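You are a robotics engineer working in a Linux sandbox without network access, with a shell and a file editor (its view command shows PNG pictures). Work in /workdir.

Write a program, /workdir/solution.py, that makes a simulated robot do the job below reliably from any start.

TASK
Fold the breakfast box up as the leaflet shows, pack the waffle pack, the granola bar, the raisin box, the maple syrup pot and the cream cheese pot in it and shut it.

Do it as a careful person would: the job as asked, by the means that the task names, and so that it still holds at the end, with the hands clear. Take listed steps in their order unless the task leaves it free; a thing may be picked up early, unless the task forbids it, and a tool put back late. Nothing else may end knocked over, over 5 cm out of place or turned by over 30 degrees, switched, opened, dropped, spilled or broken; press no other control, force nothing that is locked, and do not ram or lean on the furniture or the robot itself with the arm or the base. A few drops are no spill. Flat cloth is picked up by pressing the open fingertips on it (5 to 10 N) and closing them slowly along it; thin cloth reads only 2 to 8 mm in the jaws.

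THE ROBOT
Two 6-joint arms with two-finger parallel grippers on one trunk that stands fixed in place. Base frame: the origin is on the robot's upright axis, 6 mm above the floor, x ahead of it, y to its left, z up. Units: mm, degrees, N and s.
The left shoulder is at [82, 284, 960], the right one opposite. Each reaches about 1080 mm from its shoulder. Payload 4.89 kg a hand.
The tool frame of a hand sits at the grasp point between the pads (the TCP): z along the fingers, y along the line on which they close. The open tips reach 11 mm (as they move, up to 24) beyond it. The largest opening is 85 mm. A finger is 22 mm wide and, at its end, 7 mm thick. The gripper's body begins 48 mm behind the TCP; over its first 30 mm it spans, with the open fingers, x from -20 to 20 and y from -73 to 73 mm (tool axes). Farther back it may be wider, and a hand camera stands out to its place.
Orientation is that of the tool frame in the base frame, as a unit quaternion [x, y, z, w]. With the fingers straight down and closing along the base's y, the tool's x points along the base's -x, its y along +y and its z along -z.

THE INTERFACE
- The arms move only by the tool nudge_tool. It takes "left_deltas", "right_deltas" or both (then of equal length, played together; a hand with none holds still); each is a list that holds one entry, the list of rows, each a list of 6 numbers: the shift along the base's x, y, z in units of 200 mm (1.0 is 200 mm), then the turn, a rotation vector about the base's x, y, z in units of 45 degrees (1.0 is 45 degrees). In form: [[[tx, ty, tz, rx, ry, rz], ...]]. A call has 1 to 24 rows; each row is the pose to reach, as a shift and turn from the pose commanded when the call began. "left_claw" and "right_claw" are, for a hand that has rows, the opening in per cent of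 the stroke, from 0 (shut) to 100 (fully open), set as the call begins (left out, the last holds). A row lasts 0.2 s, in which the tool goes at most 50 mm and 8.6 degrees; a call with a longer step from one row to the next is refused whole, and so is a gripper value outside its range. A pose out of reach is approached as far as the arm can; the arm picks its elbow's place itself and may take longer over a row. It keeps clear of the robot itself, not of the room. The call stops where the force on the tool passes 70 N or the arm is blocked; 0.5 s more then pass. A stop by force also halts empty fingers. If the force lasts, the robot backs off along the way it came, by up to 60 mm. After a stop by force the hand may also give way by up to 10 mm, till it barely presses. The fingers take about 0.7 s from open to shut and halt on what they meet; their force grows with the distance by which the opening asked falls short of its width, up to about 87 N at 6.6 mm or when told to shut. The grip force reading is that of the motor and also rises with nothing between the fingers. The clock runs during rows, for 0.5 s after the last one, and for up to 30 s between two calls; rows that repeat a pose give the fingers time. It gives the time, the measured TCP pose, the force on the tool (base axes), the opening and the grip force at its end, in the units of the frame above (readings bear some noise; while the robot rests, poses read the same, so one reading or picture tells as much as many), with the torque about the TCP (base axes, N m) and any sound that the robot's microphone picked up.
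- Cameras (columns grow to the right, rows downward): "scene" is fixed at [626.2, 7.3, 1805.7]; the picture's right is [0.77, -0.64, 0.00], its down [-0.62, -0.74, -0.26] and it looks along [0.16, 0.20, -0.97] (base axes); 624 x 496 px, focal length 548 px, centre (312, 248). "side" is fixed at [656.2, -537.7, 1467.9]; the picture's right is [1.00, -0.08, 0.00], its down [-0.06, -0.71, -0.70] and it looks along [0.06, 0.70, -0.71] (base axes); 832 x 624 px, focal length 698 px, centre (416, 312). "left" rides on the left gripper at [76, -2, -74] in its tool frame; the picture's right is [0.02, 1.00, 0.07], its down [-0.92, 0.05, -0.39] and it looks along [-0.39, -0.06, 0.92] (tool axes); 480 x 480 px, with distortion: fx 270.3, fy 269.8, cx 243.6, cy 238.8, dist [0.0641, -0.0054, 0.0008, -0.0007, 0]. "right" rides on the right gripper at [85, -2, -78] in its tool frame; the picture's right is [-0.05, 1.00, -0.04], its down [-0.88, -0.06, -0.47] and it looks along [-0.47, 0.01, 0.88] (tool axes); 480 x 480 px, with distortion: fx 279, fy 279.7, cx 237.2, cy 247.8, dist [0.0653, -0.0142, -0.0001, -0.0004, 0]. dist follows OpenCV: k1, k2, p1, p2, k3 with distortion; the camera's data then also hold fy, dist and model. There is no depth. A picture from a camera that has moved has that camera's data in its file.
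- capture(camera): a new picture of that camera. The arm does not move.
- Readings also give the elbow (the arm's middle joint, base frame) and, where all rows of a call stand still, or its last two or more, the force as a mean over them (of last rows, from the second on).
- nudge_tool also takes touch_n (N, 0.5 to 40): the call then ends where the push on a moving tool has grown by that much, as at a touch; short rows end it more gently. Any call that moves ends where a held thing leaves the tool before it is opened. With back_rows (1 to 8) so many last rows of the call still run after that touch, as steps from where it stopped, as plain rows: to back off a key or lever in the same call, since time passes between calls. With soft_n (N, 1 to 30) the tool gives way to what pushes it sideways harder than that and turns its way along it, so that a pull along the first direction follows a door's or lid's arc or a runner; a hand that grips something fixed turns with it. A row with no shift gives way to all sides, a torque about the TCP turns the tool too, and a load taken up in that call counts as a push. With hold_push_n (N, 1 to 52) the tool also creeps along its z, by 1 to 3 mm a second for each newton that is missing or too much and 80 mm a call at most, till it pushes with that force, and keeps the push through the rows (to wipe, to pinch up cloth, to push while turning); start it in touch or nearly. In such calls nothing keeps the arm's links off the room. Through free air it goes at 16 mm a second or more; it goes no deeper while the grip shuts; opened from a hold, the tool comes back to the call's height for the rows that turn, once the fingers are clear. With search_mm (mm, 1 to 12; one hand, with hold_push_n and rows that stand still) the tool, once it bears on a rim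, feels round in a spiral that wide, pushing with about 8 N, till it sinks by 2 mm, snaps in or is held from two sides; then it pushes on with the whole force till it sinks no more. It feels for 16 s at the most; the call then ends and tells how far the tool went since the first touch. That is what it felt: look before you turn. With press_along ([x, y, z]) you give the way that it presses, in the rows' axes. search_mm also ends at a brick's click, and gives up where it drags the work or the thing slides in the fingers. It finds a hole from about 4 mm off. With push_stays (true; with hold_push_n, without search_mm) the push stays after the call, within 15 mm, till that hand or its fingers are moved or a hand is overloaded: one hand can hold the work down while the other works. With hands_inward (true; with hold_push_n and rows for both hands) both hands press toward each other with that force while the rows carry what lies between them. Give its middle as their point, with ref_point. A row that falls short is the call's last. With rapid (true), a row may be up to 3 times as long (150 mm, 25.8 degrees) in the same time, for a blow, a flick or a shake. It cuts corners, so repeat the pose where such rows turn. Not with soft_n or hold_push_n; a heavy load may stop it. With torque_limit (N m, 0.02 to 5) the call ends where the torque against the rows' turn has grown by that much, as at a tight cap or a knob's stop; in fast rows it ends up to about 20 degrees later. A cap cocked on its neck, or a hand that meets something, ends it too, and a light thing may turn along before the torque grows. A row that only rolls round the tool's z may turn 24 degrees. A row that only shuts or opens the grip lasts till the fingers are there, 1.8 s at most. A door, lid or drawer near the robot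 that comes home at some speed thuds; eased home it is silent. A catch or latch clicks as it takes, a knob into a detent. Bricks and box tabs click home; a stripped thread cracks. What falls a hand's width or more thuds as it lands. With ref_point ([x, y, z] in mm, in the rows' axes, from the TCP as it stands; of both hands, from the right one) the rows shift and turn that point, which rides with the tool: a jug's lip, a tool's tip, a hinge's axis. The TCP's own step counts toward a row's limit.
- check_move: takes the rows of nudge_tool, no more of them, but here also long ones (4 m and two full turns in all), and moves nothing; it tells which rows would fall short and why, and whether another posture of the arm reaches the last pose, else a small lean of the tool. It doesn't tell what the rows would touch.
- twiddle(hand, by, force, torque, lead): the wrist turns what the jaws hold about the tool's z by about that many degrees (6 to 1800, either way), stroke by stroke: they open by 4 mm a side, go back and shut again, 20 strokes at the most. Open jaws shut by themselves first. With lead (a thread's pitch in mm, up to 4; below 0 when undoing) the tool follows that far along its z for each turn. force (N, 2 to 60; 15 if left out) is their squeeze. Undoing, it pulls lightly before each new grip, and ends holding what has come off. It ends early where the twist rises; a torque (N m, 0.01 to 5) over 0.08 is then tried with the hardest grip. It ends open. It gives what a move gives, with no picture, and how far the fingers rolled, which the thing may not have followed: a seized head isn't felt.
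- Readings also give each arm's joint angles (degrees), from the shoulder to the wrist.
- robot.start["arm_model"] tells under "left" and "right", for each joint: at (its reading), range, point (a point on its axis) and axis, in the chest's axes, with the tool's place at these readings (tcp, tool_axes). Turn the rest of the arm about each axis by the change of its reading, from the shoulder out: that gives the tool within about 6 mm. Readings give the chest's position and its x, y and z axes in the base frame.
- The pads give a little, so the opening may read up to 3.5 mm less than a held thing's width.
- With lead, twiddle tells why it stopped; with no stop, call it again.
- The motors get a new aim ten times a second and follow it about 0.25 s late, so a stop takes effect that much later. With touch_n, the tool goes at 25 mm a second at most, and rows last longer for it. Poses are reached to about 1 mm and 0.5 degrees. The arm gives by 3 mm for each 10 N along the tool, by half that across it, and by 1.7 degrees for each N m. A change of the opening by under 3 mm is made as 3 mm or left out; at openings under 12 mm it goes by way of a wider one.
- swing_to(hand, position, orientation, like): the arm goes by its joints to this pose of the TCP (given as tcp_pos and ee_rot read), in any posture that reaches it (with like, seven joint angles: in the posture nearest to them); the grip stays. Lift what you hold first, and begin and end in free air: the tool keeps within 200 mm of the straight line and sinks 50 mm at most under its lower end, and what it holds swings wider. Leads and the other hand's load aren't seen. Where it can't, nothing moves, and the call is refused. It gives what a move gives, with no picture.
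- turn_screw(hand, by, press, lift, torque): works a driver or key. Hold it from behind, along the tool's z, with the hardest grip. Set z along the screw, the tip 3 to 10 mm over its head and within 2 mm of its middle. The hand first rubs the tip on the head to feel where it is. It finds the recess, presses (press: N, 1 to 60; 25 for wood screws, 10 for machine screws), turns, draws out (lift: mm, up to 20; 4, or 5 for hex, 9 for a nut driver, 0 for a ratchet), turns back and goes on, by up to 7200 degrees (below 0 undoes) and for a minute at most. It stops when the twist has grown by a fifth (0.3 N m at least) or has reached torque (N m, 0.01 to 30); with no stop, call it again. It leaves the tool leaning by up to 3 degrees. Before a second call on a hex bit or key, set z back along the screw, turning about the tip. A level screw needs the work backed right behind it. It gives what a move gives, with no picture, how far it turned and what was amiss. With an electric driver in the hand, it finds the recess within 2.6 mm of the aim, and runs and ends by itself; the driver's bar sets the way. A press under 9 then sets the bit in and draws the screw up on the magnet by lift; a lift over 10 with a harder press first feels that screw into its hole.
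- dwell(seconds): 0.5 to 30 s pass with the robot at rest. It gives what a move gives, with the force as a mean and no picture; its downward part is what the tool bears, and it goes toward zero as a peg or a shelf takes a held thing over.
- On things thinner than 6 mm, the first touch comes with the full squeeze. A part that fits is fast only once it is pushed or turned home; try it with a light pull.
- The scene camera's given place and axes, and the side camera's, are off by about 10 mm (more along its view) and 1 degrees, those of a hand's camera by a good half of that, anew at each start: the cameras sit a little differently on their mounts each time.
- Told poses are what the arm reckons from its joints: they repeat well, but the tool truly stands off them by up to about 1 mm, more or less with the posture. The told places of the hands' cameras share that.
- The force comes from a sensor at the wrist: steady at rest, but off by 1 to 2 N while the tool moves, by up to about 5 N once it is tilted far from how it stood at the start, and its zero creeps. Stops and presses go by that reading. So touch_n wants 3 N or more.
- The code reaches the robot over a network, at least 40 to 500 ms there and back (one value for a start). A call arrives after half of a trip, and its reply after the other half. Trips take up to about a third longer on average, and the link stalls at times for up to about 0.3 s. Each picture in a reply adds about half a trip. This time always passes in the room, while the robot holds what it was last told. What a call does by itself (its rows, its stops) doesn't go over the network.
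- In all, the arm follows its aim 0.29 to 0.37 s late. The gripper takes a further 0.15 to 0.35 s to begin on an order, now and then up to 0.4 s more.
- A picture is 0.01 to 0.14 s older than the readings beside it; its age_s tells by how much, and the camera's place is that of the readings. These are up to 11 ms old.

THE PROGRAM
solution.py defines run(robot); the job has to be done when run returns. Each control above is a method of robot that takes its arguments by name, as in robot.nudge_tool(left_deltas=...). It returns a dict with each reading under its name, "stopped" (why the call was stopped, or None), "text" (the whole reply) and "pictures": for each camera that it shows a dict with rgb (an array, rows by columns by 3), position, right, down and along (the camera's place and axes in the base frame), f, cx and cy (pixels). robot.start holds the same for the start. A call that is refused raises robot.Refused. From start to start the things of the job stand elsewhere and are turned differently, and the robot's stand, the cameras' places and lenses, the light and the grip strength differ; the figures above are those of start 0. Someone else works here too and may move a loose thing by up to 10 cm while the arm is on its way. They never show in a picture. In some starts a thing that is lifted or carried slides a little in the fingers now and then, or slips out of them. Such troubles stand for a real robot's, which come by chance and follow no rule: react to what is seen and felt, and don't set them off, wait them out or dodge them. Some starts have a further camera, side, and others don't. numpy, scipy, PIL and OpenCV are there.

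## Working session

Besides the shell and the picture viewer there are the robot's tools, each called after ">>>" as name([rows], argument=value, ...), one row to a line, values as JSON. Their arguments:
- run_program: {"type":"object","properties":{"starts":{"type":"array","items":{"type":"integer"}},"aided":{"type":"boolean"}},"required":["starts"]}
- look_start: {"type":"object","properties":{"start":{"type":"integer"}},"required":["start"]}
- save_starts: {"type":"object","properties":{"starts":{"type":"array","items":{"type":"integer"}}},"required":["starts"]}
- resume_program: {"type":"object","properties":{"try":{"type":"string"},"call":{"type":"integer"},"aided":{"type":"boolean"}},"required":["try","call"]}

Start 0 reads:
time: 0.0
left_tcp_pos: [673.7, 384.2, 1020.7]
left_ee_rot: [0.0, 1.0, 0.0, 0.0]
left_contact_force: [0.0, 0.0, 0.0]
left_torque: [0.0, 0.0, 0.0]
left_finger_gap: 85.0
left_grip_force: 0.0
left_joint angles: [-9.3, 16.7, 0.0, 88.8, 105.4, 90.0, -9.3]
left_elbow: [182.0, 433.1, 1367.1]
right_tcp_pos: [542.6, -140.5, 1048.9]
right_ee_rot: [0.0, 1.0, 0.0, 0.0]
right_contact_force: [0.0, 0.0, 0.0]
right_torque: [0.0, 0.0, 0.0]
right_finger_gap: 85.0
right_grip_force: 0.1
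right_joint angles: [16.2, 8.1, 0.0, 95.2, 103.3, 90.0, 16.1]
right_elbow: [115.2, -397.2, 1380.9]
chest position: [-0.0, -0.1, 960.0]
chest axes: [[1.0, -0.0002, 0.0], [0.0002, 1.0, 0.0], [0.0, 0.0, 1.0]]
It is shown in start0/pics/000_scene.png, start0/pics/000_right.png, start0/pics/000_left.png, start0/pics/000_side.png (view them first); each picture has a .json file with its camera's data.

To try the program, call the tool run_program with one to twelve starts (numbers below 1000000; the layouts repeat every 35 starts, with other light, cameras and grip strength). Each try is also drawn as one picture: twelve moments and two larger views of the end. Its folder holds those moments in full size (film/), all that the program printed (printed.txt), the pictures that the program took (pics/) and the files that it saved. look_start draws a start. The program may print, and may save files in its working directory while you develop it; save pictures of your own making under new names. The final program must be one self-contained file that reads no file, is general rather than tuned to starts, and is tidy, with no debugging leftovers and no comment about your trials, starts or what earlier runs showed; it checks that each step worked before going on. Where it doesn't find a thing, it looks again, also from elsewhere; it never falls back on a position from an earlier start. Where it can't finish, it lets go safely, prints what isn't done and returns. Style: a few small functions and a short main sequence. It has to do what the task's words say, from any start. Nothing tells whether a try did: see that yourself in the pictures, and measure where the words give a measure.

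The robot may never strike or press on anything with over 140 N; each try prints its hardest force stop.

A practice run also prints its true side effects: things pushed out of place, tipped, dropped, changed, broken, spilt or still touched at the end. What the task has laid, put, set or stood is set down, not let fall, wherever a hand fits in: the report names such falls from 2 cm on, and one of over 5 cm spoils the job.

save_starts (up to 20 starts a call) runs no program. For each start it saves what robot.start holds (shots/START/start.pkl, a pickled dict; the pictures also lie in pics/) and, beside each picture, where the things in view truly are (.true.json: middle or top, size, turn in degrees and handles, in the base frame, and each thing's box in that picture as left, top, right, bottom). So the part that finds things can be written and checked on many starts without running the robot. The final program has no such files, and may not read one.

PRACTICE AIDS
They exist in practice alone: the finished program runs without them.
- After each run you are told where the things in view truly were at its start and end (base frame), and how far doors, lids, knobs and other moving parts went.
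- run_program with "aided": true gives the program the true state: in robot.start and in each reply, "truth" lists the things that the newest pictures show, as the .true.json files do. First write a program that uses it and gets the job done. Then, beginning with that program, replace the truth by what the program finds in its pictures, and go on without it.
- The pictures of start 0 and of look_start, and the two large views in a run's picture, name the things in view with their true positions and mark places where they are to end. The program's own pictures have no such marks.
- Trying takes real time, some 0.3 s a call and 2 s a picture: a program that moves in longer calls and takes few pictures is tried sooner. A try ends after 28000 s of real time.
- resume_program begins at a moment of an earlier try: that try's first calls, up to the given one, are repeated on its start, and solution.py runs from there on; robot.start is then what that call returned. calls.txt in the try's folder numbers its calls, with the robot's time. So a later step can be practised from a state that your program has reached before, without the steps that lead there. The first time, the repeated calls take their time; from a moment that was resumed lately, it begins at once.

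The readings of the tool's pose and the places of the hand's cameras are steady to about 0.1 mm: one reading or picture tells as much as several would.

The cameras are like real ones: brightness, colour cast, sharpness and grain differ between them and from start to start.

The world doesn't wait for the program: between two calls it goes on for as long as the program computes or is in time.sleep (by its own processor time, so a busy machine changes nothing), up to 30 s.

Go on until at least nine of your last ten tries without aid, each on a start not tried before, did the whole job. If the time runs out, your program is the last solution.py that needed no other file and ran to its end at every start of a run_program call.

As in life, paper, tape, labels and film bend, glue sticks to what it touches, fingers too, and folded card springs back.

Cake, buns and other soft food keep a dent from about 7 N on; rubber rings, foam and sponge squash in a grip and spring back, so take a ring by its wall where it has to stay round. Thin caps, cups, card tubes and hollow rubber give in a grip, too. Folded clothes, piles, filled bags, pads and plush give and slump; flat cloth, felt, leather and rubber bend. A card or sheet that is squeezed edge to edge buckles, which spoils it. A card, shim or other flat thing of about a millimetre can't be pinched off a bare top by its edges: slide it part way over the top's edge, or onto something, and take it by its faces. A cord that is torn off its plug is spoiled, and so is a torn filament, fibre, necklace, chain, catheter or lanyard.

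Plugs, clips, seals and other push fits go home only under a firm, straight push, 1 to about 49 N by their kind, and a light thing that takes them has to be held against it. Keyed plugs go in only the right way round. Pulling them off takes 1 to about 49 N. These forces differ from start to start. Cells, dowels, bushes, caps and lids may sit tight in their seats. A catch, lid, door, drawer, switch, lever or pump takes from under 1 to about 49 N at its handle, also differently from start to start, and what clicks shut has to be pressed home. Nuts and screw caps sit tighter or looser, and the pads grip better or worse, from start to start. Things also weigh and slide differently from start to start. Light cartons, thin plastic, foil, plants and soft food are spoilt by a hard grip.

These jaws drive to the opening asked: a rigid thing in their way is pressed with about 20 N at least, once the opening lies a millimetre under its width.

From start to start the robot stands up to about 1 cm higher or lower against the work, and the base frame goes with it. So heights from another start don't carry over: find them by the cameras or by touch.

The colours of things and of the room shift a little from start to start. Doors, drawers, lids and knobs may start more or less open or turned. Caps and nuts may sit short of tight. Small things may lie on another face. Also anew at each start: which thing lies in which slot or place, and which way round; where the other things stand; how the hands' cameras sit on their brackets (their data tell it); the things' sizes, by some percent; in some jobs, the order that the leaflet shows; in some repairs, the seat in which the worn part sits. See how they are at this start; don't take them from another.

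```bash
cd /workdir && ls -laR . | head -50 && cat start0/pics/*.json; nproc; free -g; python3 -c "import cv2, scipy, numpy; print(cv2.__version__, scipy.__version__, numpy.__version__)"; pip list 2>/dev/null
```

```text
.:
total 16
drwxr-xr-x  4 agent agent 4096 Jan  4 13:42 .
drwxr-xr-x 22 root  root  4096 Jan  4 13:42 ..
drwxr-xr-x  2 agent agent 4096 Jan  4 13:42 pics
drwxr-xr-x  3 agent agent 4096 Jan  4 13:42 start0

./pics:
total 8
drwxr-xr-x 2 agent agent 4096 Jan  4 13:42 .
drwxr-xr-x 4 agent agent 4096 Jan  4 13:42 ..

./start0:
total 12
drwxr-xr-x 3 agent agent 4096 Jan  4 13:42 .
drwxr-xr-x 4 agent agent 4096 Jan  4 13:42 ..
drwxr-xr-x 2 agent agent 4096 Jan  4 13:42 pics

./start0/pics:
total 1960
drwxr-xr-x 2 agent agent   4096 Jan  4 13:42 .
drwxr-xr-x 3 agent agent   4096 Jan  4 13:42 ..
-rw-r--r-- 1 agent agent    275 Jan  1  1970 000_left.json
-rw-r--r-- 1 agent agent 295618 Jan  1  1970 000_left.png
-rw-r--r-- 1 agent agent    276 Jan  1  1970 000_right.json
-rw-r--r-- 1 agent agent 306624 Jan  1  1970 000_right.png
-rw-r--r-- 1 agent agent    193 Jan  1  1970 000_scene.json
-rw-r--r-- 1 agent agent 555486 Jan  1  1970 000_scene.png
-rw-r--r-- 1 agent agent    196 Jan  1  1970 000_side.json
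-rw-r--r-- 1 agent agent 817852 Jan  1  1970 000_side.png
{"position": [597.8, 382.9, 1094.2], "right": [-0.0217, 0.9972, -0.0715], "down": [0.9195, 0.0481, 0.3901], "along": [0.3925, -0.0573, -0.918], "f": 270.3, "cx": 243.6, "cy": 238.8, "fy": 269.8, "dist": [0.0641, -0.0054, 0.0008, -0.0007, 0], "model": "radial", "age_s": 0.05}{"position": [458.6, -141.4, 1128.2], "right": [0.0495, 0.9977, 0.0444], "down": [0.8781, -0.0646, 0.474], "along": [0.4759, 0.0154, -0.8794], "f": 279.0, "cx": 237.2, "cy": 247.8, "fy": 279.7, "dist": [0.0653, -0.0142, -0.0001, -0.0004, 0], "model": "radial", "age_s": 0.022}{"position": [626.2, 7.3, 1805.7], "right": [0.7664, -0.6424, 0.0], "down": [-0.621, -0.7409, -0.2558], "along": [0.1643, 0.1961, -0.9667], "f": 548.2, "cx": 312.0, "cy": 248.0, "age_s": 0.046}{"position": [656.2, -537.7, 1467.9], "right": [0.9967, -0.0816, 0.0], "down": [-0.058, -0.7082, -0.7037], "along": [0.0574, 0.7013, -0.7105], "f": 697.8, "cx": 416.0, "cy": 312.0, "age_s": 0.061}2
               total        used        free      shared  buff/cache   available
Mem:               3           0           3           0           0           3
Swap:              0           0           0
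4.12.0 1.16.1 2.3.5
```

View /workdir/start0/pics/000_scene.png

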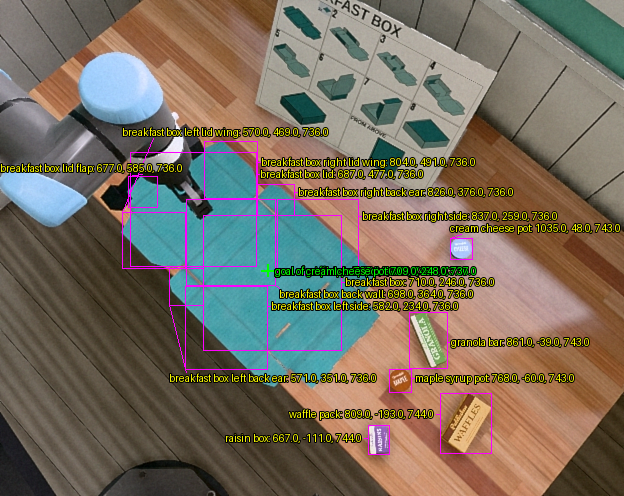

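View /workdir/start0/pics/000_side.png

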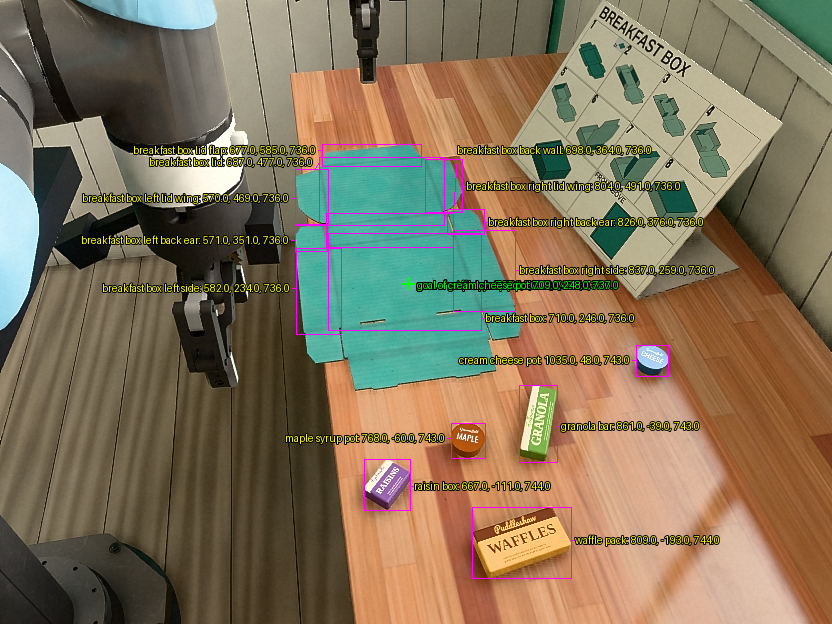

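View /workdir/start0/pics/000_left.png

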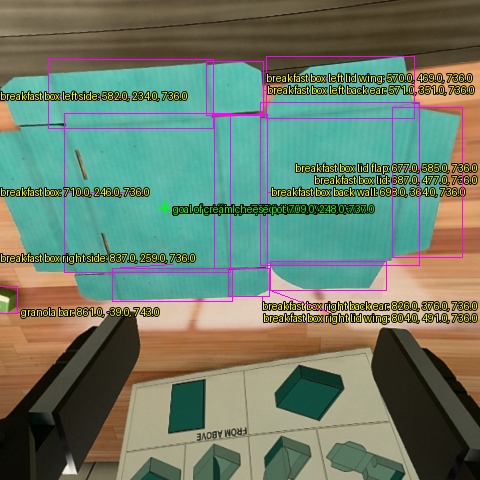

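View /workdir/start0/pics/000_right.png

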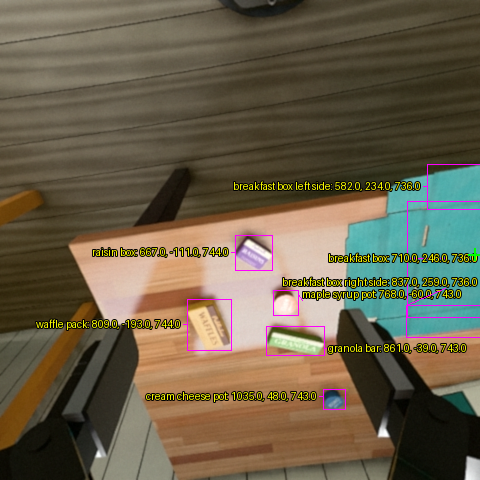

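>>> save_starts(starts=[0,1,2,3,4,5,6,7,8,9,10,11,12,13,14,15,16,17,18,19])

```text
shots/0: start.pkl, pics/000_scene.true.json, pics/000_right.true.json, pics/000_left.true.json, pics/000_side.true.json
shots/1: start.pkl, pics/000_scene.true.json, pics/000_right.true.json, pics/000_left.true.json, pics/000_side.true.json
shots/2: start.pkl, pics/000_scene.true.json, pics/000_right.true.json, pics/000_left.true.json, pics/000_side.true.json
shots/3: start.pkl, pics/000_scene.true.json, pics/000_right.true.json, pics/000_left.true.json, pics/000_side.true.json
shots/4: start.pkl, pics/000_scene.true.json, pics/000_right.true.json, pics/000_left.true.json, pics/000_side.true.json
shots/5: start.pkl, pics/000_scene.true.json, pics/000_right.true.json, pics/000_left.true.json, pics/000_side.true.json
shots/6: start.pkl, pics/000_scene.true.json, pics/000_right.true.json, pics/000_left.true.json, pics/000_side.true.json
shots/7: start.pkl, pics/000_scene.true.json, pics/000_right.true.json, pics/000_left.true.json, pics/000_side.true.json
shots/8: start.pkl, pics/000_scene.true.json, pics/000_right.true.json, pics/000_left.true.json, pics/000_side.true.json
shots/9: start.pkl, pics/000_scene.true.json, pics/000_right.true.json, pics/000_left.true.json, pics/000_side.true.json
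shots/10: start.pkl, pics/000_scene.true.json, pics/000_right.true.json, pics/000_left.true.json, pics/000_side.true.json
shots/11: start.pkl, pics/000_scene.true.json, pics/000_right.true.json, pics/000_left.true.json, pics/000_side.true.json
shots/12: start.pkl, pics/000_scene.true.json, pics/000_right.true.json, pics/000_left.true.json, pics/000_side.true.json
shots/13: start.pkl, pics/000_scene.true.json, pics/000_right.true.json, pics/000_left.true.json, pics/000_side.true.json
shots/14: start.pkl, pics/000_scene.true.json, pics/000_right.true.json, pics/000_left.true.json, pics/000_side.true.json
shots/15: start.pkl, pics/000_scene.true.json, pics/000_right.true.json, pics/000_left.true.json, pics/000_side.true.json
shots/16: start.pkl, pics/000_scene.true.json, pics/000_right.true.json, pics/000_left.true.json, pics/000_side.true.json
shots/17: start.pkl, pics/000_scene.true.json, pics/000_right.true.json, pics/000_left.true.json, pics/000_side.true.json
shots/18: start.pkl, pics/000_scene.true.json, pics/000_right.true.json, pics/000_left.true.json, pics/000_side.true.json
shots/19: start.pkl, pics/000_scene.true.json, pics/000_right.true.json, pics/000_left.true.json, pics/000_side.true.json
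```

```bash
cd /workdir && ls shots/0 shots/0/pics; cat shots/0/pics/000_scene.true.json; echo; python3 -c "
import pickle
d=pickle.load(open('shots/0/start.pkl','rb'))
for k,v in d.items():
    if k=='pictures':
        for c,p in v.items(): print(c,{a:(b if a!='rgb' else b.shape) for a,b in p.items()})
    else: print(k,':',v)
"
```

```text
shots/0:
pics
start.pkl

shots/0/pics:
000_left.json
000_left.png
000_left.true.json
000_right.json
000_right.png
000_right.true.json
000_scene.json
000_scene.png
000_scene.true.json
000_side.json
000_side.png
000_side.true.json
{"time_s": 0.0, "things": [{"name": "breakfast box", "centre": [710.0, 246.0, 736.0], "size": [203.0, 183.0, 3.0], "yaw": 6.0, "tilt": 0, "foot_top_z": [734.0, 737.0], "box": [203, 215, 341, 350]}, {"name": "waffle pack", "centre": [809.0, -193.0, 744.0], "size": [97.0, 48.0, 19.0], "yaw": 14.0, "tilt": 0, "foot_top_z": [734.0, 753.0], "box": [440, 393, 491, 453]}, {"name": "breakfast box inside", "top": [709.0, 248.0, 737.0], "size": [176.0, 146.0], "yaw": 6.0}, {"name": "granola bar", "centre": [861.0, -39.0, 743.0], "size": [102.0, 33.0, 18.0], "yaw": 70.0, "tilt": 0, "foot_top_z": [734.0, 753.0], "box": [409, 312, 447, 368]}, {"name": "raisin box", "centre": [667.0, -111.0, 744.0], "size": [48.0, 35.0, 19.0], "yaw": 52.0, "tilt": 0, "foot_top_z": [734.0, 754.0], "box": [368, 425, 389, 454]}, {"name": "maple syrup pot", "centre": [768.0, -60.0, 743.0], "size": [42.0, 42.0, 18.0], "yaw": -18.0, "tilt": 0, "foot_top_z": [734.0, 752.0], "box": [389, 369, 411, 392]}, {"name": "cream cheese pot", "centre": [1035.0, 48.0, 743.0], "size": [42.0, 42.0, 18.0], "yaw": -37.0, "tilt": 0, "foot_top_z": [734.0, 752.0], "box": [450, 238, 472, 259]}, {"name": "breakfast box back wall", "centre": [698.0, 364.0, 736.0],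 "moves": "turns", "axis": [1.0, 0.1, 0.0], "pivot": [701.0, 338.0, 736.0], "now": -0.0, "shut_open": [90.0, 0.0], "box": [186, 199, 275, 285]}, {"name": "breakfast box lid", "centre": [687.0, 477.0, 736.0], "moves": "turns", "axis": [1.0, 0.1, 0.0], "pivot": [696.0, 390.0, 736.0], "now": 0.0, "shut_open": [90.0, 0.0], "box": [130, 152, 256, 266]}, {"name": "breakfast box left back ear", "centre": [571.0, 351.0, 736.0], "handles": [[579.0, 375.0, 736.0]], "moves": "turns", "axis": [1.0, 0.1, 0.0], "pivot": [573.0, 322.0, 736.0], "now": 0.0, "shut_open": [90.0, 0.0], "box": [169, 268, 203, 305]}, {"name": "breakfast box left lid wing", "centre": [570.0, 469.0, 736.0], "handles": [[552.0, 480.0, 736.0]], "moves": "turns", "axis": [-0.1, 1.0, 0.0], "pivot": [591.0, 467.0, 736.0], "now": 0.0, "shut_open": [90.0, 0.0], "box": [122, 212, 185, 268]}, {"name": "breakfast box right back ear", "centre": [826.0, 376.0, 736.0], "handles": [[819.0, 398.0, 736.0]], "moves": "turns", "axis": [1.0, 0.1, 0.0], "pivot": [829.0, 347.0, 736.0], "now": 0.0, "shut_open": [90.0, 0.0], "box": [257, 184, 294, 215]}, {"name": "breakfast box right lid wing", "centre": [804.0, 491.0, 736.0], "handles": [[819.0, 505.0, 736.0]], "moves": "turns", "axis": [0.1, -1.0, 0.0], "pivot": [784.0, 486.0, 736.0], "now": 0.0, "shut_open": [90.0, 0.0], "box": [204, 141, 257, 198]}, {"name": "breakfast box left side", "centre": [582.0, 234.0, 736.0], "moves": "turns", "axis": [-0.1, 1.0, 0.0], "pivot": [609.0, 237.0, 736.0], "now": 0.0, "shut_open": [90.0, 0.0], "box": [185, 286, 267, 369]}, {"name": "breakfast box lid flap", "centre": [677.0, 585.0, 736.0], "handles": [[675.0, 599.0, 736.0]], "moves": "turns", "axis": [1.0, 0.1, 0.0], "pivot": [679.0, 563.0, 736.0], "now": 0.0, "shut_open": [90.0, 0.0], "box": [128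, 176, 157, 207]}, {"name": "breakfast box right side", "centre": [837.0, 259.0, 736.0], "moves": "turns", "axis": [0.1, -1.0, 0.0], "pivot": [811.0, 256.0, 736.0], "now": 0.0, "shut_open": [90.0, 0.0], "box": [277, 199, 358, 274]}]}
stopped : None
text : time: 0.0
left_tcp_pos: [673.7, 384.2, 1020.7]
left_ee_rot: [0.0, 1.0, 0.0, 0.0]
left_contact_force: [0.0, 0.0, 0.0]
left_torque: [0.0, 0.0, 0.0]
left_finger_gap: 85.0
left_grip_force: 0.0
left_joint angles: [-9.3, 16.7, 0.0, 88.8, 105.4, 90.0, -9.3]
left_elbow: [182.0, 433.1, 1367.1]
right_tcp_pos: [542.6, -140.5, 1048.9]
right_ee_rot: [0.0, 1.0, 0.0, 0.0]
right_contact_force: [0.0, 0.0, 0.0]
right_torque: [0.0, 0.0, 0.0]
right_finger_gap: 85.0
right_grip_force: 0.1
right_joint angles: [16.2, 8.1, 0.0, 95.2, 103.3, 90.0, 16.1]
right_elbow: [115.2, -397.2, 1380.9]
chest position: [-0.0, -0.1, 960.0]
chest axes: [[1.0, -0.0002, 0.0], [0.0002, 1.0, 0.0], [0.0, 0.0, 1.0]]
time : 0.0
left_tcp_pos : [673.7, 384.2, 1020.7]
left_ee_rot : [0.0, 1.0, 0.0, 0.0]
left_contact_force : [0.0, 0.0, 0.0]
left_torque : [0.0, 0.0, 0.0]
left_finger_gap : 85.0
left_grip_force : 0.0
left_joint angles : [-9.3, 16.7, 0.0, 88.8, 105.4, 90.0, -9.3]
left_elbow : [182.0, 433.1, 1367.1]
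right_tcp_pos : [542.6, -140.5, 1048.9]
right_ee_rot : [0.0, 1.0, 0.0, 0.0]
right_contact_force : [0.0, 0.0, 0.0]
right_torque : [0.0, 0.0, 0.0]
right_finger_gap : 85.0
right_grip_force : 0.1
right_joint angles : [16.2, 8.1, 0.0, 95.2, 103.3, 90.0, 16.1]
right_elbow : [115.2, -397.2, 1380.9]
chest position : [-0.0, -0.1, 960.0]
chest axes : [[1.0, -0.0002, 0.0], [0.0002, 1.0, 0.0], [0.0, 0.0, 1.0]]
scene {'position': array([ 626.2,    7.3, 1805.7]), 'right': array([ 0.7664, -0.6424,  0.    ]), 'down': array([-0.621 , -0.7409, -0.2558]), 'along': array([ 0.1643,  0.1961, -0.9667]), 'f': 548.2, 'cx': 312.0, 'cy': 248.0, 'age_s': 0.046, 'rgb': (496, 624, 3)}
right {'position': array([ 458.6, -141.4, 1128.2]), 'right': array([0.0495, 0.9977, 0.0444]), 'down': array([ 0.8781, -0.0646,  0.474 ]), 'along': array([ 0.4759,  0.0154, -0.8794]), 'f': 279.0, 'cx': 237.2, 'cy': 247.8, 'fy': 279.7, 'dist': array([ 0.0653, -0.0142, -0.0001, -0.0004,  0.    ]), 'model': 'radial', 'age_s': 0.022, 'rgb': (480, 480, 3)}
left {'position': array([ 597.8,  382.9, 1094.2]), 'right': array([-0.0217,  0.9972, -0.0715]), 'down': array([0.9195, 0.0481, 0.3901]), 'along': array([ 0.3925, -0.0573, -0.918 ]), 'f': 270.3, 'cx': 243.6, 'cy': 238.8, 'fy': 269.8, 'dist': array([ 0.0641, -0.0054,  0.0008, -0.0007,  0.    ]), 'model': 'radial', 'age_s': 0.05, 'rgb': (480, 480, 3)}
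side {'position': array([ 656.2, -537.7, 1467.9]), 'right': array([ 0.9967, -0.0816,  0.    ]), 'down': array([-0.058 , -0.7082, -0.7037]), 'along': array([ 0.0574,  0.7013, -0.7105]), 'f': 697.8, 'cx': 416.0, 'cy': 312.0, 'age_s': 0.061, 'rgb': (624, 832, 3)}
arm_model : {'left': {'at': [-9.26, 16.67, 0.0, 88.77, 105.43, 89.99, -9.3], 'range': [[-170.0, 170.0], [-95.0, 112.0], [0.0, 0.0], [2.0, 164.0], [-66.0, 273.0], [-170.0, 170.0], [-175.0, 175.0]], 'point': [[60.0, 420.0, 0.0], [82.2, 283.8, 0.0], [82.2, 283.8, 0.0], [181.4, 432.7, 407.1], [554.4, 493.5, 302.8], [574.8, 368.2, 302.8], [673.5, 384.3, 202.8]], 'axis': [[0.0, 0.0, -1.0], [-0.1609, 0.987, 0.0], [0.0, 0.0, 0.0], [-0.1609, 0.987, 0.0], [0.1609, -0.987, 0.0], [0.987, 0.1609, 0.0], [0.0, 0.0002, 1.0]], 'slides': [False, False, False, False, False, False, False], 'tcp': [673.5, 384.2, 60.8], 'tool_axes': [[-1.0, 0.0006, 0.0], [0.0006, 1.0, -0.0002], [0.0, -0.0002, -1.0]]}, 'right': {'at': [16.17, 8.07, 0.0, 95.2, 103.31, 89.98, 16.15], 'range': [[-170.0, 170.0], [-95.0, 112.0], [0.0, 0.0], [2.0, 164.0], [-66.0, 273.0], [-170.0, 170.0], [-175.0, 175.0]], 'point': [[60.0, -420.0, 0.0], [21.6, -287.5, 0.0], [21.6, -287.5, 0.0], [115.4, -396.7, 420.8], [481.8, -290.4, 330.8], [446.5, -168.4, 330.8], [542.6, -140.5, 230.9]], 'axis': [[0.0, 0.0, 1.0], [-0.2785, 0.9604, 0.0], [0.0, 0.0, 0.0], [-0.2785, 0.9604, 0.0], [0.2785, -0.9604, 0.0], [-0.9604, -0.2785, -0.0007], [0.0005, 0.0006, -1.0]], 'slides': [False, False, False, False, False, False, False], 'tcp': [542.6, -140.4, 88.8], 'tool_axes': [[-1.0, -0.0004, -0.0005], [-0.0004, 1.0, 0.0006], [0.0005, 0.0006, -1.0]]}}
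```

>>> save_starts(starts=[20,21,22,23,24,25,26,27,28,29,30,31,32,33,34])

```text
shots/20: start.pkl, pics/000_scene.true.json, pics/000_right.true.json, pics/000_left.true.json, pics/000_side.true.json
shots/21: start.pkl, pics/000_scene.true.json, pics/000_right.true.json, pics/000_left.true.json, pics/000_side.true.json
shots/22: start.pkl, pics/000_scene.true.json, pics/000_right.true.json, pics/000_left.true.json, pics/000_side.true.json
shots/23: start.pkl, pics/000_scene.true.json, pics/000_right.true.json, pics/000_left.true.json, pics/000_side.true.json
shots/24: start.pkl, pics/000_scene.true.json, pics/000_right.true.json, pics/000_left.true.json, pics/000_side.true.json
shots/25: start.pkl, pics/000_scene.true.json, pics/000_right.true.json, pics/000_left.true.json, pics/000_side.true.json
shots/26: start.pkl, pics/000_scene.true.json, pics/000_right.true.json, pics/000_left.true.json, pics/000_side.true.json
shots/27: start.pkl, pics/000_scene.true.json, pics/000_right.true.json, pics/000_left.true.json, pics/000_side.true.json
shots/28: start.pkl, pics/000_scene.true.json, pics/000_right.true.json, pics/000_left.true.json, pics/000_side.true.json
shots/29: start.pkl, pics/000_scene.true.json, pics/000_right.true.json, pics/000_left.true.json, pics/000_side.true.json
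shots/30: start.pkl, pics/000_scene.true.json, pics/000_right.true.json, pics/000_left.true.json, pics/000_side.true.json
shots/31: start.pkl, pics/000_scene.true.json, pics/000_right.true.json, pics/000_left.true.json, pics/000_side.true.json
shots/32: start.pkl, pics/000_scene.true.json, pics/000_right.true.json, pics/000_left.true.json, pics/000_side.true.json
shots/33: start.pkl, pics/000_scene.true.json, pics/000_right.true.json, pics/000_left.true.json, pics/000_side.true.json
shots/34: start.pkl, pics/000_scene.true.json, pics/000_right.true.json, pics/000_left.true.json, pics/000_side.true.json
```

```bash
cd /workdir && mkdir -p v && cat > mont.py <<'E'
import pickle,cv2,numpy as np,json
for cam in ['scene']:
  for b in range(0,35,12):
    ims=[]
    for s in range(b,b+12):
        if s<35:
            d=pickle.load(open(f'shots/{s}/start.pkl','rb'))
            im=d['pictures'][cam]['rgb'][:,:,::-1].copy()
            im=cv2.resize(im,(500,400))
            cv2.putText(im,str(s),(5,25),0,1,(0,255,255),2)
        else: im=np.zeros_like(im)
        ims.append(im)
    cv2.imwrite(f'v/{cam}{b}.png',np.vstack([np.hstack(ims[i:i+4]) for i in range(0,12,4)]))
for s in range(35):
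    d=pickle.load(open(f'shots/{s}/start.pkl','rb'))
    T={}
    for c in d['pictures']:
        for t in json.load(open(f'shots/{s}/pics/000_{c}.true.json'))['things']: T[t['name']]=t
    b=T['breakfast box']
    print(s,list(d['pictures']),b['centre'],b['size'],b['yaw'],d['left_tcp_pos'],d['right_tcp_pos'],len(T))
    print('    ',[(n[:4],[int(x) for x in T[n]['centre'][:2]],[int(x) for x in T[n]['size']],int(T[n]['yaw'])) for n in ['waffle pack','granola bar','raisin box','maple syrup pot','cream cheese pot'] if n in T])
E
python3 mont.py
```

```text
0 ['scene', 'right', 'left', 'side'] [710.0, 246.0, 736.0] [203.0, 183.0, 3.0] 6.0 [673.7, 384.2, 1020.7] [542.6, -140.5, 1048.9] 16
     [('waff', [809, -193], [97, 48, 19], 14), ('gran', [861, -39], [102, 33, 18], 70), ('rais', [667, -111], [48, 35, 19], 52), ('mapl', [768, -60], [42, 42, 18], -18), ('crea', [1035, 48], [42, 42, 18], -37)]
1 ['scene', 'right', 'left', 'side'] [752.0, 206.0, 744.0] [203.0, 183.0, 3.0] 10.0 [595.6, 222.2, 984.3] [525.5, -195.3, 1045.7] 16
     [('waff', [998, 97], [96, 48, 19], 124), ('gran', [827, -163], [108, 35, 17], -166), ('rais', [787, -79], [47, 34, 18], -68), ('mapl', [690, -74], [45, 45, 18], 101), ('crea', [689, -176], [45, 45, 18], -9)]
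2 ['scene', 'right', 'left', 'side'] [877.0, 189.0, 743.0] [203.0, 183.0, 3.0] 23.0 [544.4, 133.9, 1041.8] [562.6, -326.2, 1067.0] 12
     [('waff', [850, -243], [96, 48, 21], -154), ('gran', [907, -93], [99, 32, 19], -63), ('rais', [965, -333], [46, 33, 17], 161), ('mapl', [796, -161], [41, 41, 20], -8), ('crea', [767, -71], [41, 41, 20], 49)]
3 ['scene', 'right', 'left', 'side'] [751.0, 134.0, 750.0] [203.0, 183.0, 3.0] 22.0 [577.8, 180.1, 1000.6] [519.8, -210.1, 1045.0] 16
     [('waff', [863, -221], [107, 54, 19], -30), ('gran', [965, -111], [94, 30, 18], -8), ('rais', [670, -134], [50, 36, 18], -126), ('mapl', [795, -275], [48, 48, 20], -135), ('crea', [757, -137], [48, 48, 20], -154)]
4 ['scene', 'right', 'left', 'side'] [781.0, 296.0, 751.0] [203.0, 183.0, 3.0] -11.0 [547.2, 328.1, 1061.3] [547.9, -117.6, 1002.5] 15
     [('waff', [752, -205], [94, 47, 19], 119), ('gran', [1017, 18], [105, 33, 19], -105), ('rais', [756, 27], [48, 34, 18], 147), ('mapl', [917, 49], [43, 43, 19], -124), ('crea', [831, -79], [43, 43, 19], 177)]
5 ['scene', 'right', 'left', 'side'] [775.0, 98.0, 750.0] [203.0, 183.0, 3.0] 20.0 [660.5, 168.2, 1040.5] [348.5, -673.2, 999.1] 16
     [('waff', [934, -321], [103, 51, 21], -66), ('gran', [800, -207], [104, 33, 17], 47), ('rais', [789, -355], [54, 39, 17], -72), ('mapl', [631, -202], [46, 46, 21], 23), ('crea', [900, -426], [46, 46, 21], 35)]
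6 ['scene', 'right', 'left', 'side'] [760.0, 257.0, 739.0] [203.0, 183.0, 3.0] 21.0 [666.6, 276.9, 1002.8] [606.8, -196.2, 1038.2] 16
     [('waff', [822, -185], [103, 51, 21], -36), ('gran', [929, -143], [107, 34, 17], 8), ('rais', [813, -47], [52, 37, 18], -29), ('mapl', [910, 16], [46, 46, 19], 117), ('crea', [992, -8], [46, 46, 19], 172)]
7 ['scene', 'right', 'left', 'side'] [782.0, 181.0, 737.0] [203.0, 183.0, 3.0] -1.0 [653.1, 216.0, 1067.6] [549.8, -296.0, 1068.1] 16
     [('waff', [803, -186], [96, 48, 21], 141), ('gran', [921, -159], [100, 32, 18], -101), ('rais', [821, -75], [49, 35, 18], 168), ('mapl', [706, -101], [46, 46, 19], -95), ('crea', [680, -188], [46, 46, 19], 137)]
8 ['scene', 'right', 'left', 'side'] [723.0, 328.0, 736.0] [203.0, 183.0, 3.0] -14.0 [532.4, 309.8, 1036.3] [706.1, -243.1, 992.2] 16
     [('waff', [747, 6], [107, 54, 21], -166), ('gran', [908, -133], [104, 33, 19], -137), ('rais', [627, 75], [48, 35, 19], -41), ('mapl', [901, -6], [46, 46, 18], -105), ('crea', [661, -149], [46, 46, 18], 151)]
9 ['scene', 'right', 'left', 'side'] [794.0, 174.0, 740.0] [203.0, 183.0, 3.0] 6.0 [649.0, 259.7, 1006.4] [640.5, -386.7, 980.2] 16
     [('waff', [922, -261], [104, 52, 19], -170), ('gran', [842, -139], [102, 33, 19], -41), ('rais', [733, -264], [50, 36, 17], 25), ('mapl', [693, -101], [42, 42, 20], -141), ('crea', [667, -212], [42, 42, 20], -71)]
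10 ['scene', 'right', 'left', 'side'] [739.0, 231.0, 735.0] [203.0, 183.0, 3.0] -3.0 [626.8, 321.8, 994.1] [612.1, -174.5, 1070.7] 16
     [('waff', [970, -6], [102, 51, 19], -82), ('gran', [899, -111], [101, 32, 18], -94), ('rais', [690, -118], [47, 34, 17], 166), ('mapl', [786, -197], [47, 47, 20], -142), ('crea', [789, -63], [47, 47, 20], 93)]
11 ['scene', 'right', 'left', 'side'] [780.0, 290.0, 743.0] [203.0, 183.0, 3.0] -12.0 [611.4, 243.4, 1001.4] [528.9, -183.5, 993.0] 16
     [('waff', [1004, -169], [96, 48, 19], -174), ('gran', [985, -31], [105, 34, 18], -102), ('rais', [880, -214], [46, 33, 17], 37), ('mapl', [818, -7], [46, 46, 18], 93), ('crea', [939, 61], [46, 46, 18], -107)]
12 ['scene', 'right', 'left', 'side'] [741.0, 254.0, 734.0] [203.0, 183.0, 3.0] 12.0 [681.2, 308.4, 975.2] [571.6, -168.3, 1015.5] 16
     [('waff', [801, -195], [106, 53, 20], -6), ('gran', [758, -68], [99, 32, 19], -77), ('rais', [949, -71], [48, 34, 18], 99), ('mapl', [665, 2], [44, 44, 18], 11), ('crea', [929, 49], [44, 44, 18], -66)]
13 ['scene', 'right', 'left', 'side'] [767.0, 100.0, 733.0] [203.0, 183.0, 3.0] 19.0 [532.3, 174.2, 1037.2] [525.0, -304.8, 1065.5] 16
     [('waff', [677, -198], [98, 49, 20], 77), ('gran', [957, -348], [93, 30, 17], 59), ('rais', [809, -328], [51, 37, 18], -57), ('mapl', [745, -329], [43, 43, 18], 87), ('crea', [831, -227], [43, 43, 18], 66)]
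14 ['scene', 'right', 'left', 'side'] [757.0, 261.0, 733.0] [203.0, 183.0, 3.0] 49.0 [563.5, 330.5, 980.8] [574.9, -238.8, 1031.4] 16
     [('waff', [846, -2], [101, 50, 21], -116), ('gran', [777, -216], [108, 35, 17], -14), ('rais', [660, -10], [54, 39, 18], 155), ('mapl', [856, -139], [42, 42, 18], 109), ('crea', [1013, 70], [42, 42, 18], -10)]
15 ['scene', 'right', 'left', 'side'] [812.0, 216.0, 737.0] [203.0, 183.0, 3.0] -7.0 [701.6, 240.9, 1010.0] [643.9, -257.8, 1007.3] 16
     [('waff', [1039, -36], [104, 52, 21], 124), ('gran', [751, -229], [97, 31, 19], 175), ('rais', [973, -228], [50, 36, 19], -57), ('mapl', [917, -109], [43, 43, 18], 52), ('crea', [773, -102], [43, 43, 18], 105)]
16 ['scene', 'right', 'left', 'side'] [823.0, 205.0, 739.0] [203.0, 183.0, 3.0] -15.0 [659.9, 271.2, 1043.8] [608.3, -249.6, 1053.7] 16
     [('waff', [1006, -248], [96, 48, 19], -68), ('gran', [904, -85], [100, 32, 19], -23), ('rais', [671, -199], [54, 39, 18], -70), ('mapl', [705, -55], [42, 42, 18], 70), ('crea', [802, -170], [42, 42, 18], 104)]
17 ['scene', 'right', 'left', 'side'] [798.0, 22.0, 733.0] [203.0, 183.0, 3.0] 4.0 [585.9, 92.5, 973.5] [534.3, -413.2, 1058.1] 16
     [('waff', [866, -249], [95, 47, 21], 87), ('gran', [818, -433], [107, 34, 17], 79), ('rais', [942, -179], [50, 36, 17], -24), ('mapl', [800, -205], [41, 41, 18], 82), ('crea', [944, -423], [41, 41, 18], -17)]
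18 ['scene', 'right', 'left', 'side'] [801.0, 209.0, 749.0] [203.0, 183.0, 3.0] 37.0 [534.4, 169.3, 1060.4] [525.1, -195.3, 1012.9] 14
     [('waff', [841, -119], [94, 47, 19], -70), ('gran', [698, -180], [94, 30, 17], -7), ('rais', [1019, -79], [47, 33, 18], 15), ('mapl', [875, -238], [44, 44, 19], 73), ('crea', [650, 1], [44, 44, 19], 85)]
19 ['scene', 'right', 'left', 'side'] [832.0, 230.0, 745.0] [203.0, 183.0, 3.0] 17.0 [672.0, 212.7, 984.0] [567.8, -279.4, 1065.0] 16
     [('waff', [796, -120], [102, 51, 21], -144), ('gran', [941, -130], [103, 33, 19], 14), ('rais', [658, -152], [49, 36, 17], 84), ('mapl', [743, -288], [41, 41, 20], -42), ('crea', [711, -32], [41, 41, 20], 143)]
20 ['scene', 'right', 'left', 'side'] [762.0, 245.0, 747.0] [203.0, 183.0, 3.0] -3.0 [594.4, 333.5, 1072.9] [611.6, -277.7, 987.7] 16
     [('waff', [895, -142], [101, 50, 19], 105), ('gran', [763, -41], [103, 33, 18], 110), ('rais', [822, -9], [49, 35, 18], -53), ('mapl', [695, -258], [44, 44, 18], -44), ('crea', [805, -183], [44, 44, 18], 52)]
21 ['scene', 'right', 'left', 'side'] [816.0, 185.0, 751.0] [203.0, 183.0, 3.0] 34.0 [611.4, 283.0, 1051.5] [524.3, -199.3, 1036.8] 16
     [('waff', [892, -116], [98, 49, 21], 112), ('gran', [862, -238], [101, 32, 19], -144), ('rais', [722, -116], [47, 34, 17], -76), ('mapl', [801, -120], [47, 47, 19], 83), ('crea', [1021, -183], [47, 47, 19], -80)]
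22 ['scene', 'right', 'left', 'side'] [772.0, 312.0, 745.0] [203.0, 183.0, 3.0] 9.0 [625.7, 306.6, 1064.9] [548.4, -115.4, 1008.7] 16
     [('waff', [999, 35], [98, 49, 22], -146), ('gran', [741, 24], [102, 33, 17], 43), ('rais', [750, -144], [46, 33, 17], 142), ('mapl', [822, 85], [48, 48, 19], -29), ('crea', [634, 122], [48, 48, 19], 174)]
23 ['scene', 'right', 'left', 'side'] [789.0, 93.0, 751.0] [203.0, 183.0, 3.0] -4.0 [577.3, 168.6, 1057.6] [512.4, -307.0, 1041.3] 16
     [('waff', [941, -138], [93, 47, 20], -1), ('gran', [796, -202], [108, 34, 17], 60), ('rais', [630, -105], [48, 34, 17], -86), ('mapl', [901, -207], [43, 43, 18], 25), ('crea', [702, -136], [43, 43, 18], 105)]
24 ['scene', 'right', 'left', 'side'] [811.0, 129.0, 740.0] [203.0, 183.0, 3.0] 22.0 [531.0, 180.5, 979.9] [595.8, -395.6, 1027.4] 16
     [('waff', [892, -144], [103, 52, 19], -177), ('gran', [885, -303], [99, 32, 19], -42), ('rais', [940, -208], [51, 36, 18], -168), ('mapl', [802, -155], [42, 42, 18], -77), ('crea', [762, -234], [42, 42, 18], -110)]
25 ['scene', 'right', 'left', 'side'] [719.0, 160.0, 743.0] [203.0, 183.0, 3.0] 2.0 [513.7, 224.0, 1034.6] [507.9, -237.6, 1036.0] 16
     [('waff', [850, -137], [98, 49, 21], 172), ('gran', [1034, -103], [96, 31, 19], -3), ('rais', [684, -101], [47, 33, 18], 28), ('mapl', [668, -232], [47, 47, 18], -75), ('crea', [774, -304], [47, 47, 18], -48)]
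26 ['scene', 'right', 'left', 'side'] [784.0, 157.0, 733.0] [203.0, 183.0, 3.0] -15.0 [506.5, 240.3, 1009.3] [662.1, -274.3, 988.8] 16
     [('waff', [912, -192], [107, 53, 19], 105), ('gran', [929, -68], [107, 34, 17], 142), ('rais', [746, -287], [50, 36, 18], 148), ('mapl', [740, -110], [42, 42, 19], -139), ('crea', [830, -187], [42, 42, 19], -83)]
27 ['scene', 'right', 'left', 'side'] [742.0, 171.0, 745.0] [203.0, 183.0, 3.0] -5.0 [689.2, 299.5, 1000.2] [700.7, -284.1, 995.9] 16
     [('waff', [1001, -108], [105, 52, 22], -36), ('gran', [841, -122], [104, 33, 19], -101), ('rais', [645, -89], [47, 34, 19], -61), ('mapl', [778, -140], [46, 46, 20], 95), ('crea', [749, -218], [46, 46, 20], 100)]
28 ['scene', 'right', 'left', 'side'] [844.0, 219.0, 732.0] [203.0, 183.0, 3.0] -8.0 [632.6, 226.3, 1068.7] [621.6, -250.2, 1046.8] 15
     [('waff', [859, -192], [100, 50, 19], -42), ('gran', [1019, -66], [97, 31, 17], -55), ('rais', [735, -188], [50, 36, 17], -178), ('mapl', [751, -67], [44, 44, 20], 81), ('crea', [773, -284], [44, 44, 20], -43)]
29 ['scene', 'right', 'left', 'side'] [735.0, 181.0, 746.0] [203.0, 183.0, 3.0] 9.0 [640.4, 251.1, 1008.7] [509.2, -234.3, 1042.7] 16
     [('waff', [929, -288], [95, 48, 19], -112), ('gran', [969, -107], [93, 30, 19], 124), ('rais', [837, -252], [54, 39, 17], 117), ('mapl', [674, -87], [46, 46, 18], -162), ('crea', [1047, -163], [46, 46, 18], 73)]
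30 ['scene', 'right', 'left', 'side'] [738.0, 159.0, 743.0] [203.0, 183.0, 3.0] -2.0 [533.0, 173.3, 1039.7] [604.3, -201.1, 1035.5] 16
     [('waff', [970, 31], [94, 47, 20], 47), ('gran', [660, -202], [103, 33, 17], -179), ('rais', [1015, -125], [53, 38, 19], 43), ('mapl', [676, -97], [41, 41, 20], -101), ('crea', [760, -93], [41, 41, 20], -123)]
31 ['scene', 'right', 'left', 'side'] [771.0, 91.0, 733.0] [203.0, 183.0, 3.0] 21.0 [551.1, 101.1, 1058.6] [672.1, -443.9, 1071.8] 14
     [('waff', [981, -98], [94, 47, 22], 101), ('gran', [891, -287], [104, 33, 19], -86), ('rais', [640, -269], [53, 38, 19], 91), ('mapl', [695, -167], [44, 44, 20], -141), ('crea', [780, -250], [44, 44, 20], -97)]
32 ['scene', 'right', 'left', 'side'] [770.0, 272.0, 734.0] [203.0, 183.0, 3.0] 19.0 [536.9, 161.5, 976.3] [655.3, -278.1, 1029.9] 16
     [('waff', [803, -191], [96, 48, 19], 154), ('gran', [1022, -215], [104, 33, 18], 149), ('rais', [664, -315], [50, 36, 18], 18), ('mapl', [660, -168], [47, 47, 19], 129), ('crea', [753, -112], [47, 47, 19], -133)]
33 ['scene', 'right', 'left', 'side'] [753.0, 340.0, 742.0] [203.0, 183.0, 3.0] 23.0 [620.3, 435.9, 1008.6] [682.5, -207.7, 1008.3] 16
     [('waff', [673, -185], [96, 48, 19], -107), ('gran', [873, -47], [103, 33, 17], -136), ('rais', [766, -7], [52, 37, 18], -25), ('mapl', [669, 46], [42, 42, 19], -84), ('crea', [855, -142], [42, 42, 19], 115)]
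34 ['scene', 'right', 'left', 'side'] [779.0, 137.0, 740.0] [203.0, 183.0, 3.0] -14.0 [525.9, 193.7, 1009.4] [591.7, -371.0, 999.9] 16
     [('waff', [962, -221], [93, 47, 20], 53), ('gran', [857, -113], [100, 32, 18], 25), ('rais', [756, -333], [48, 35, 17], -20), ('mapl', [726, -144], [48, 48, 18], -86), ('crea', [684, -242], [48, 48, 18], -141)]
```

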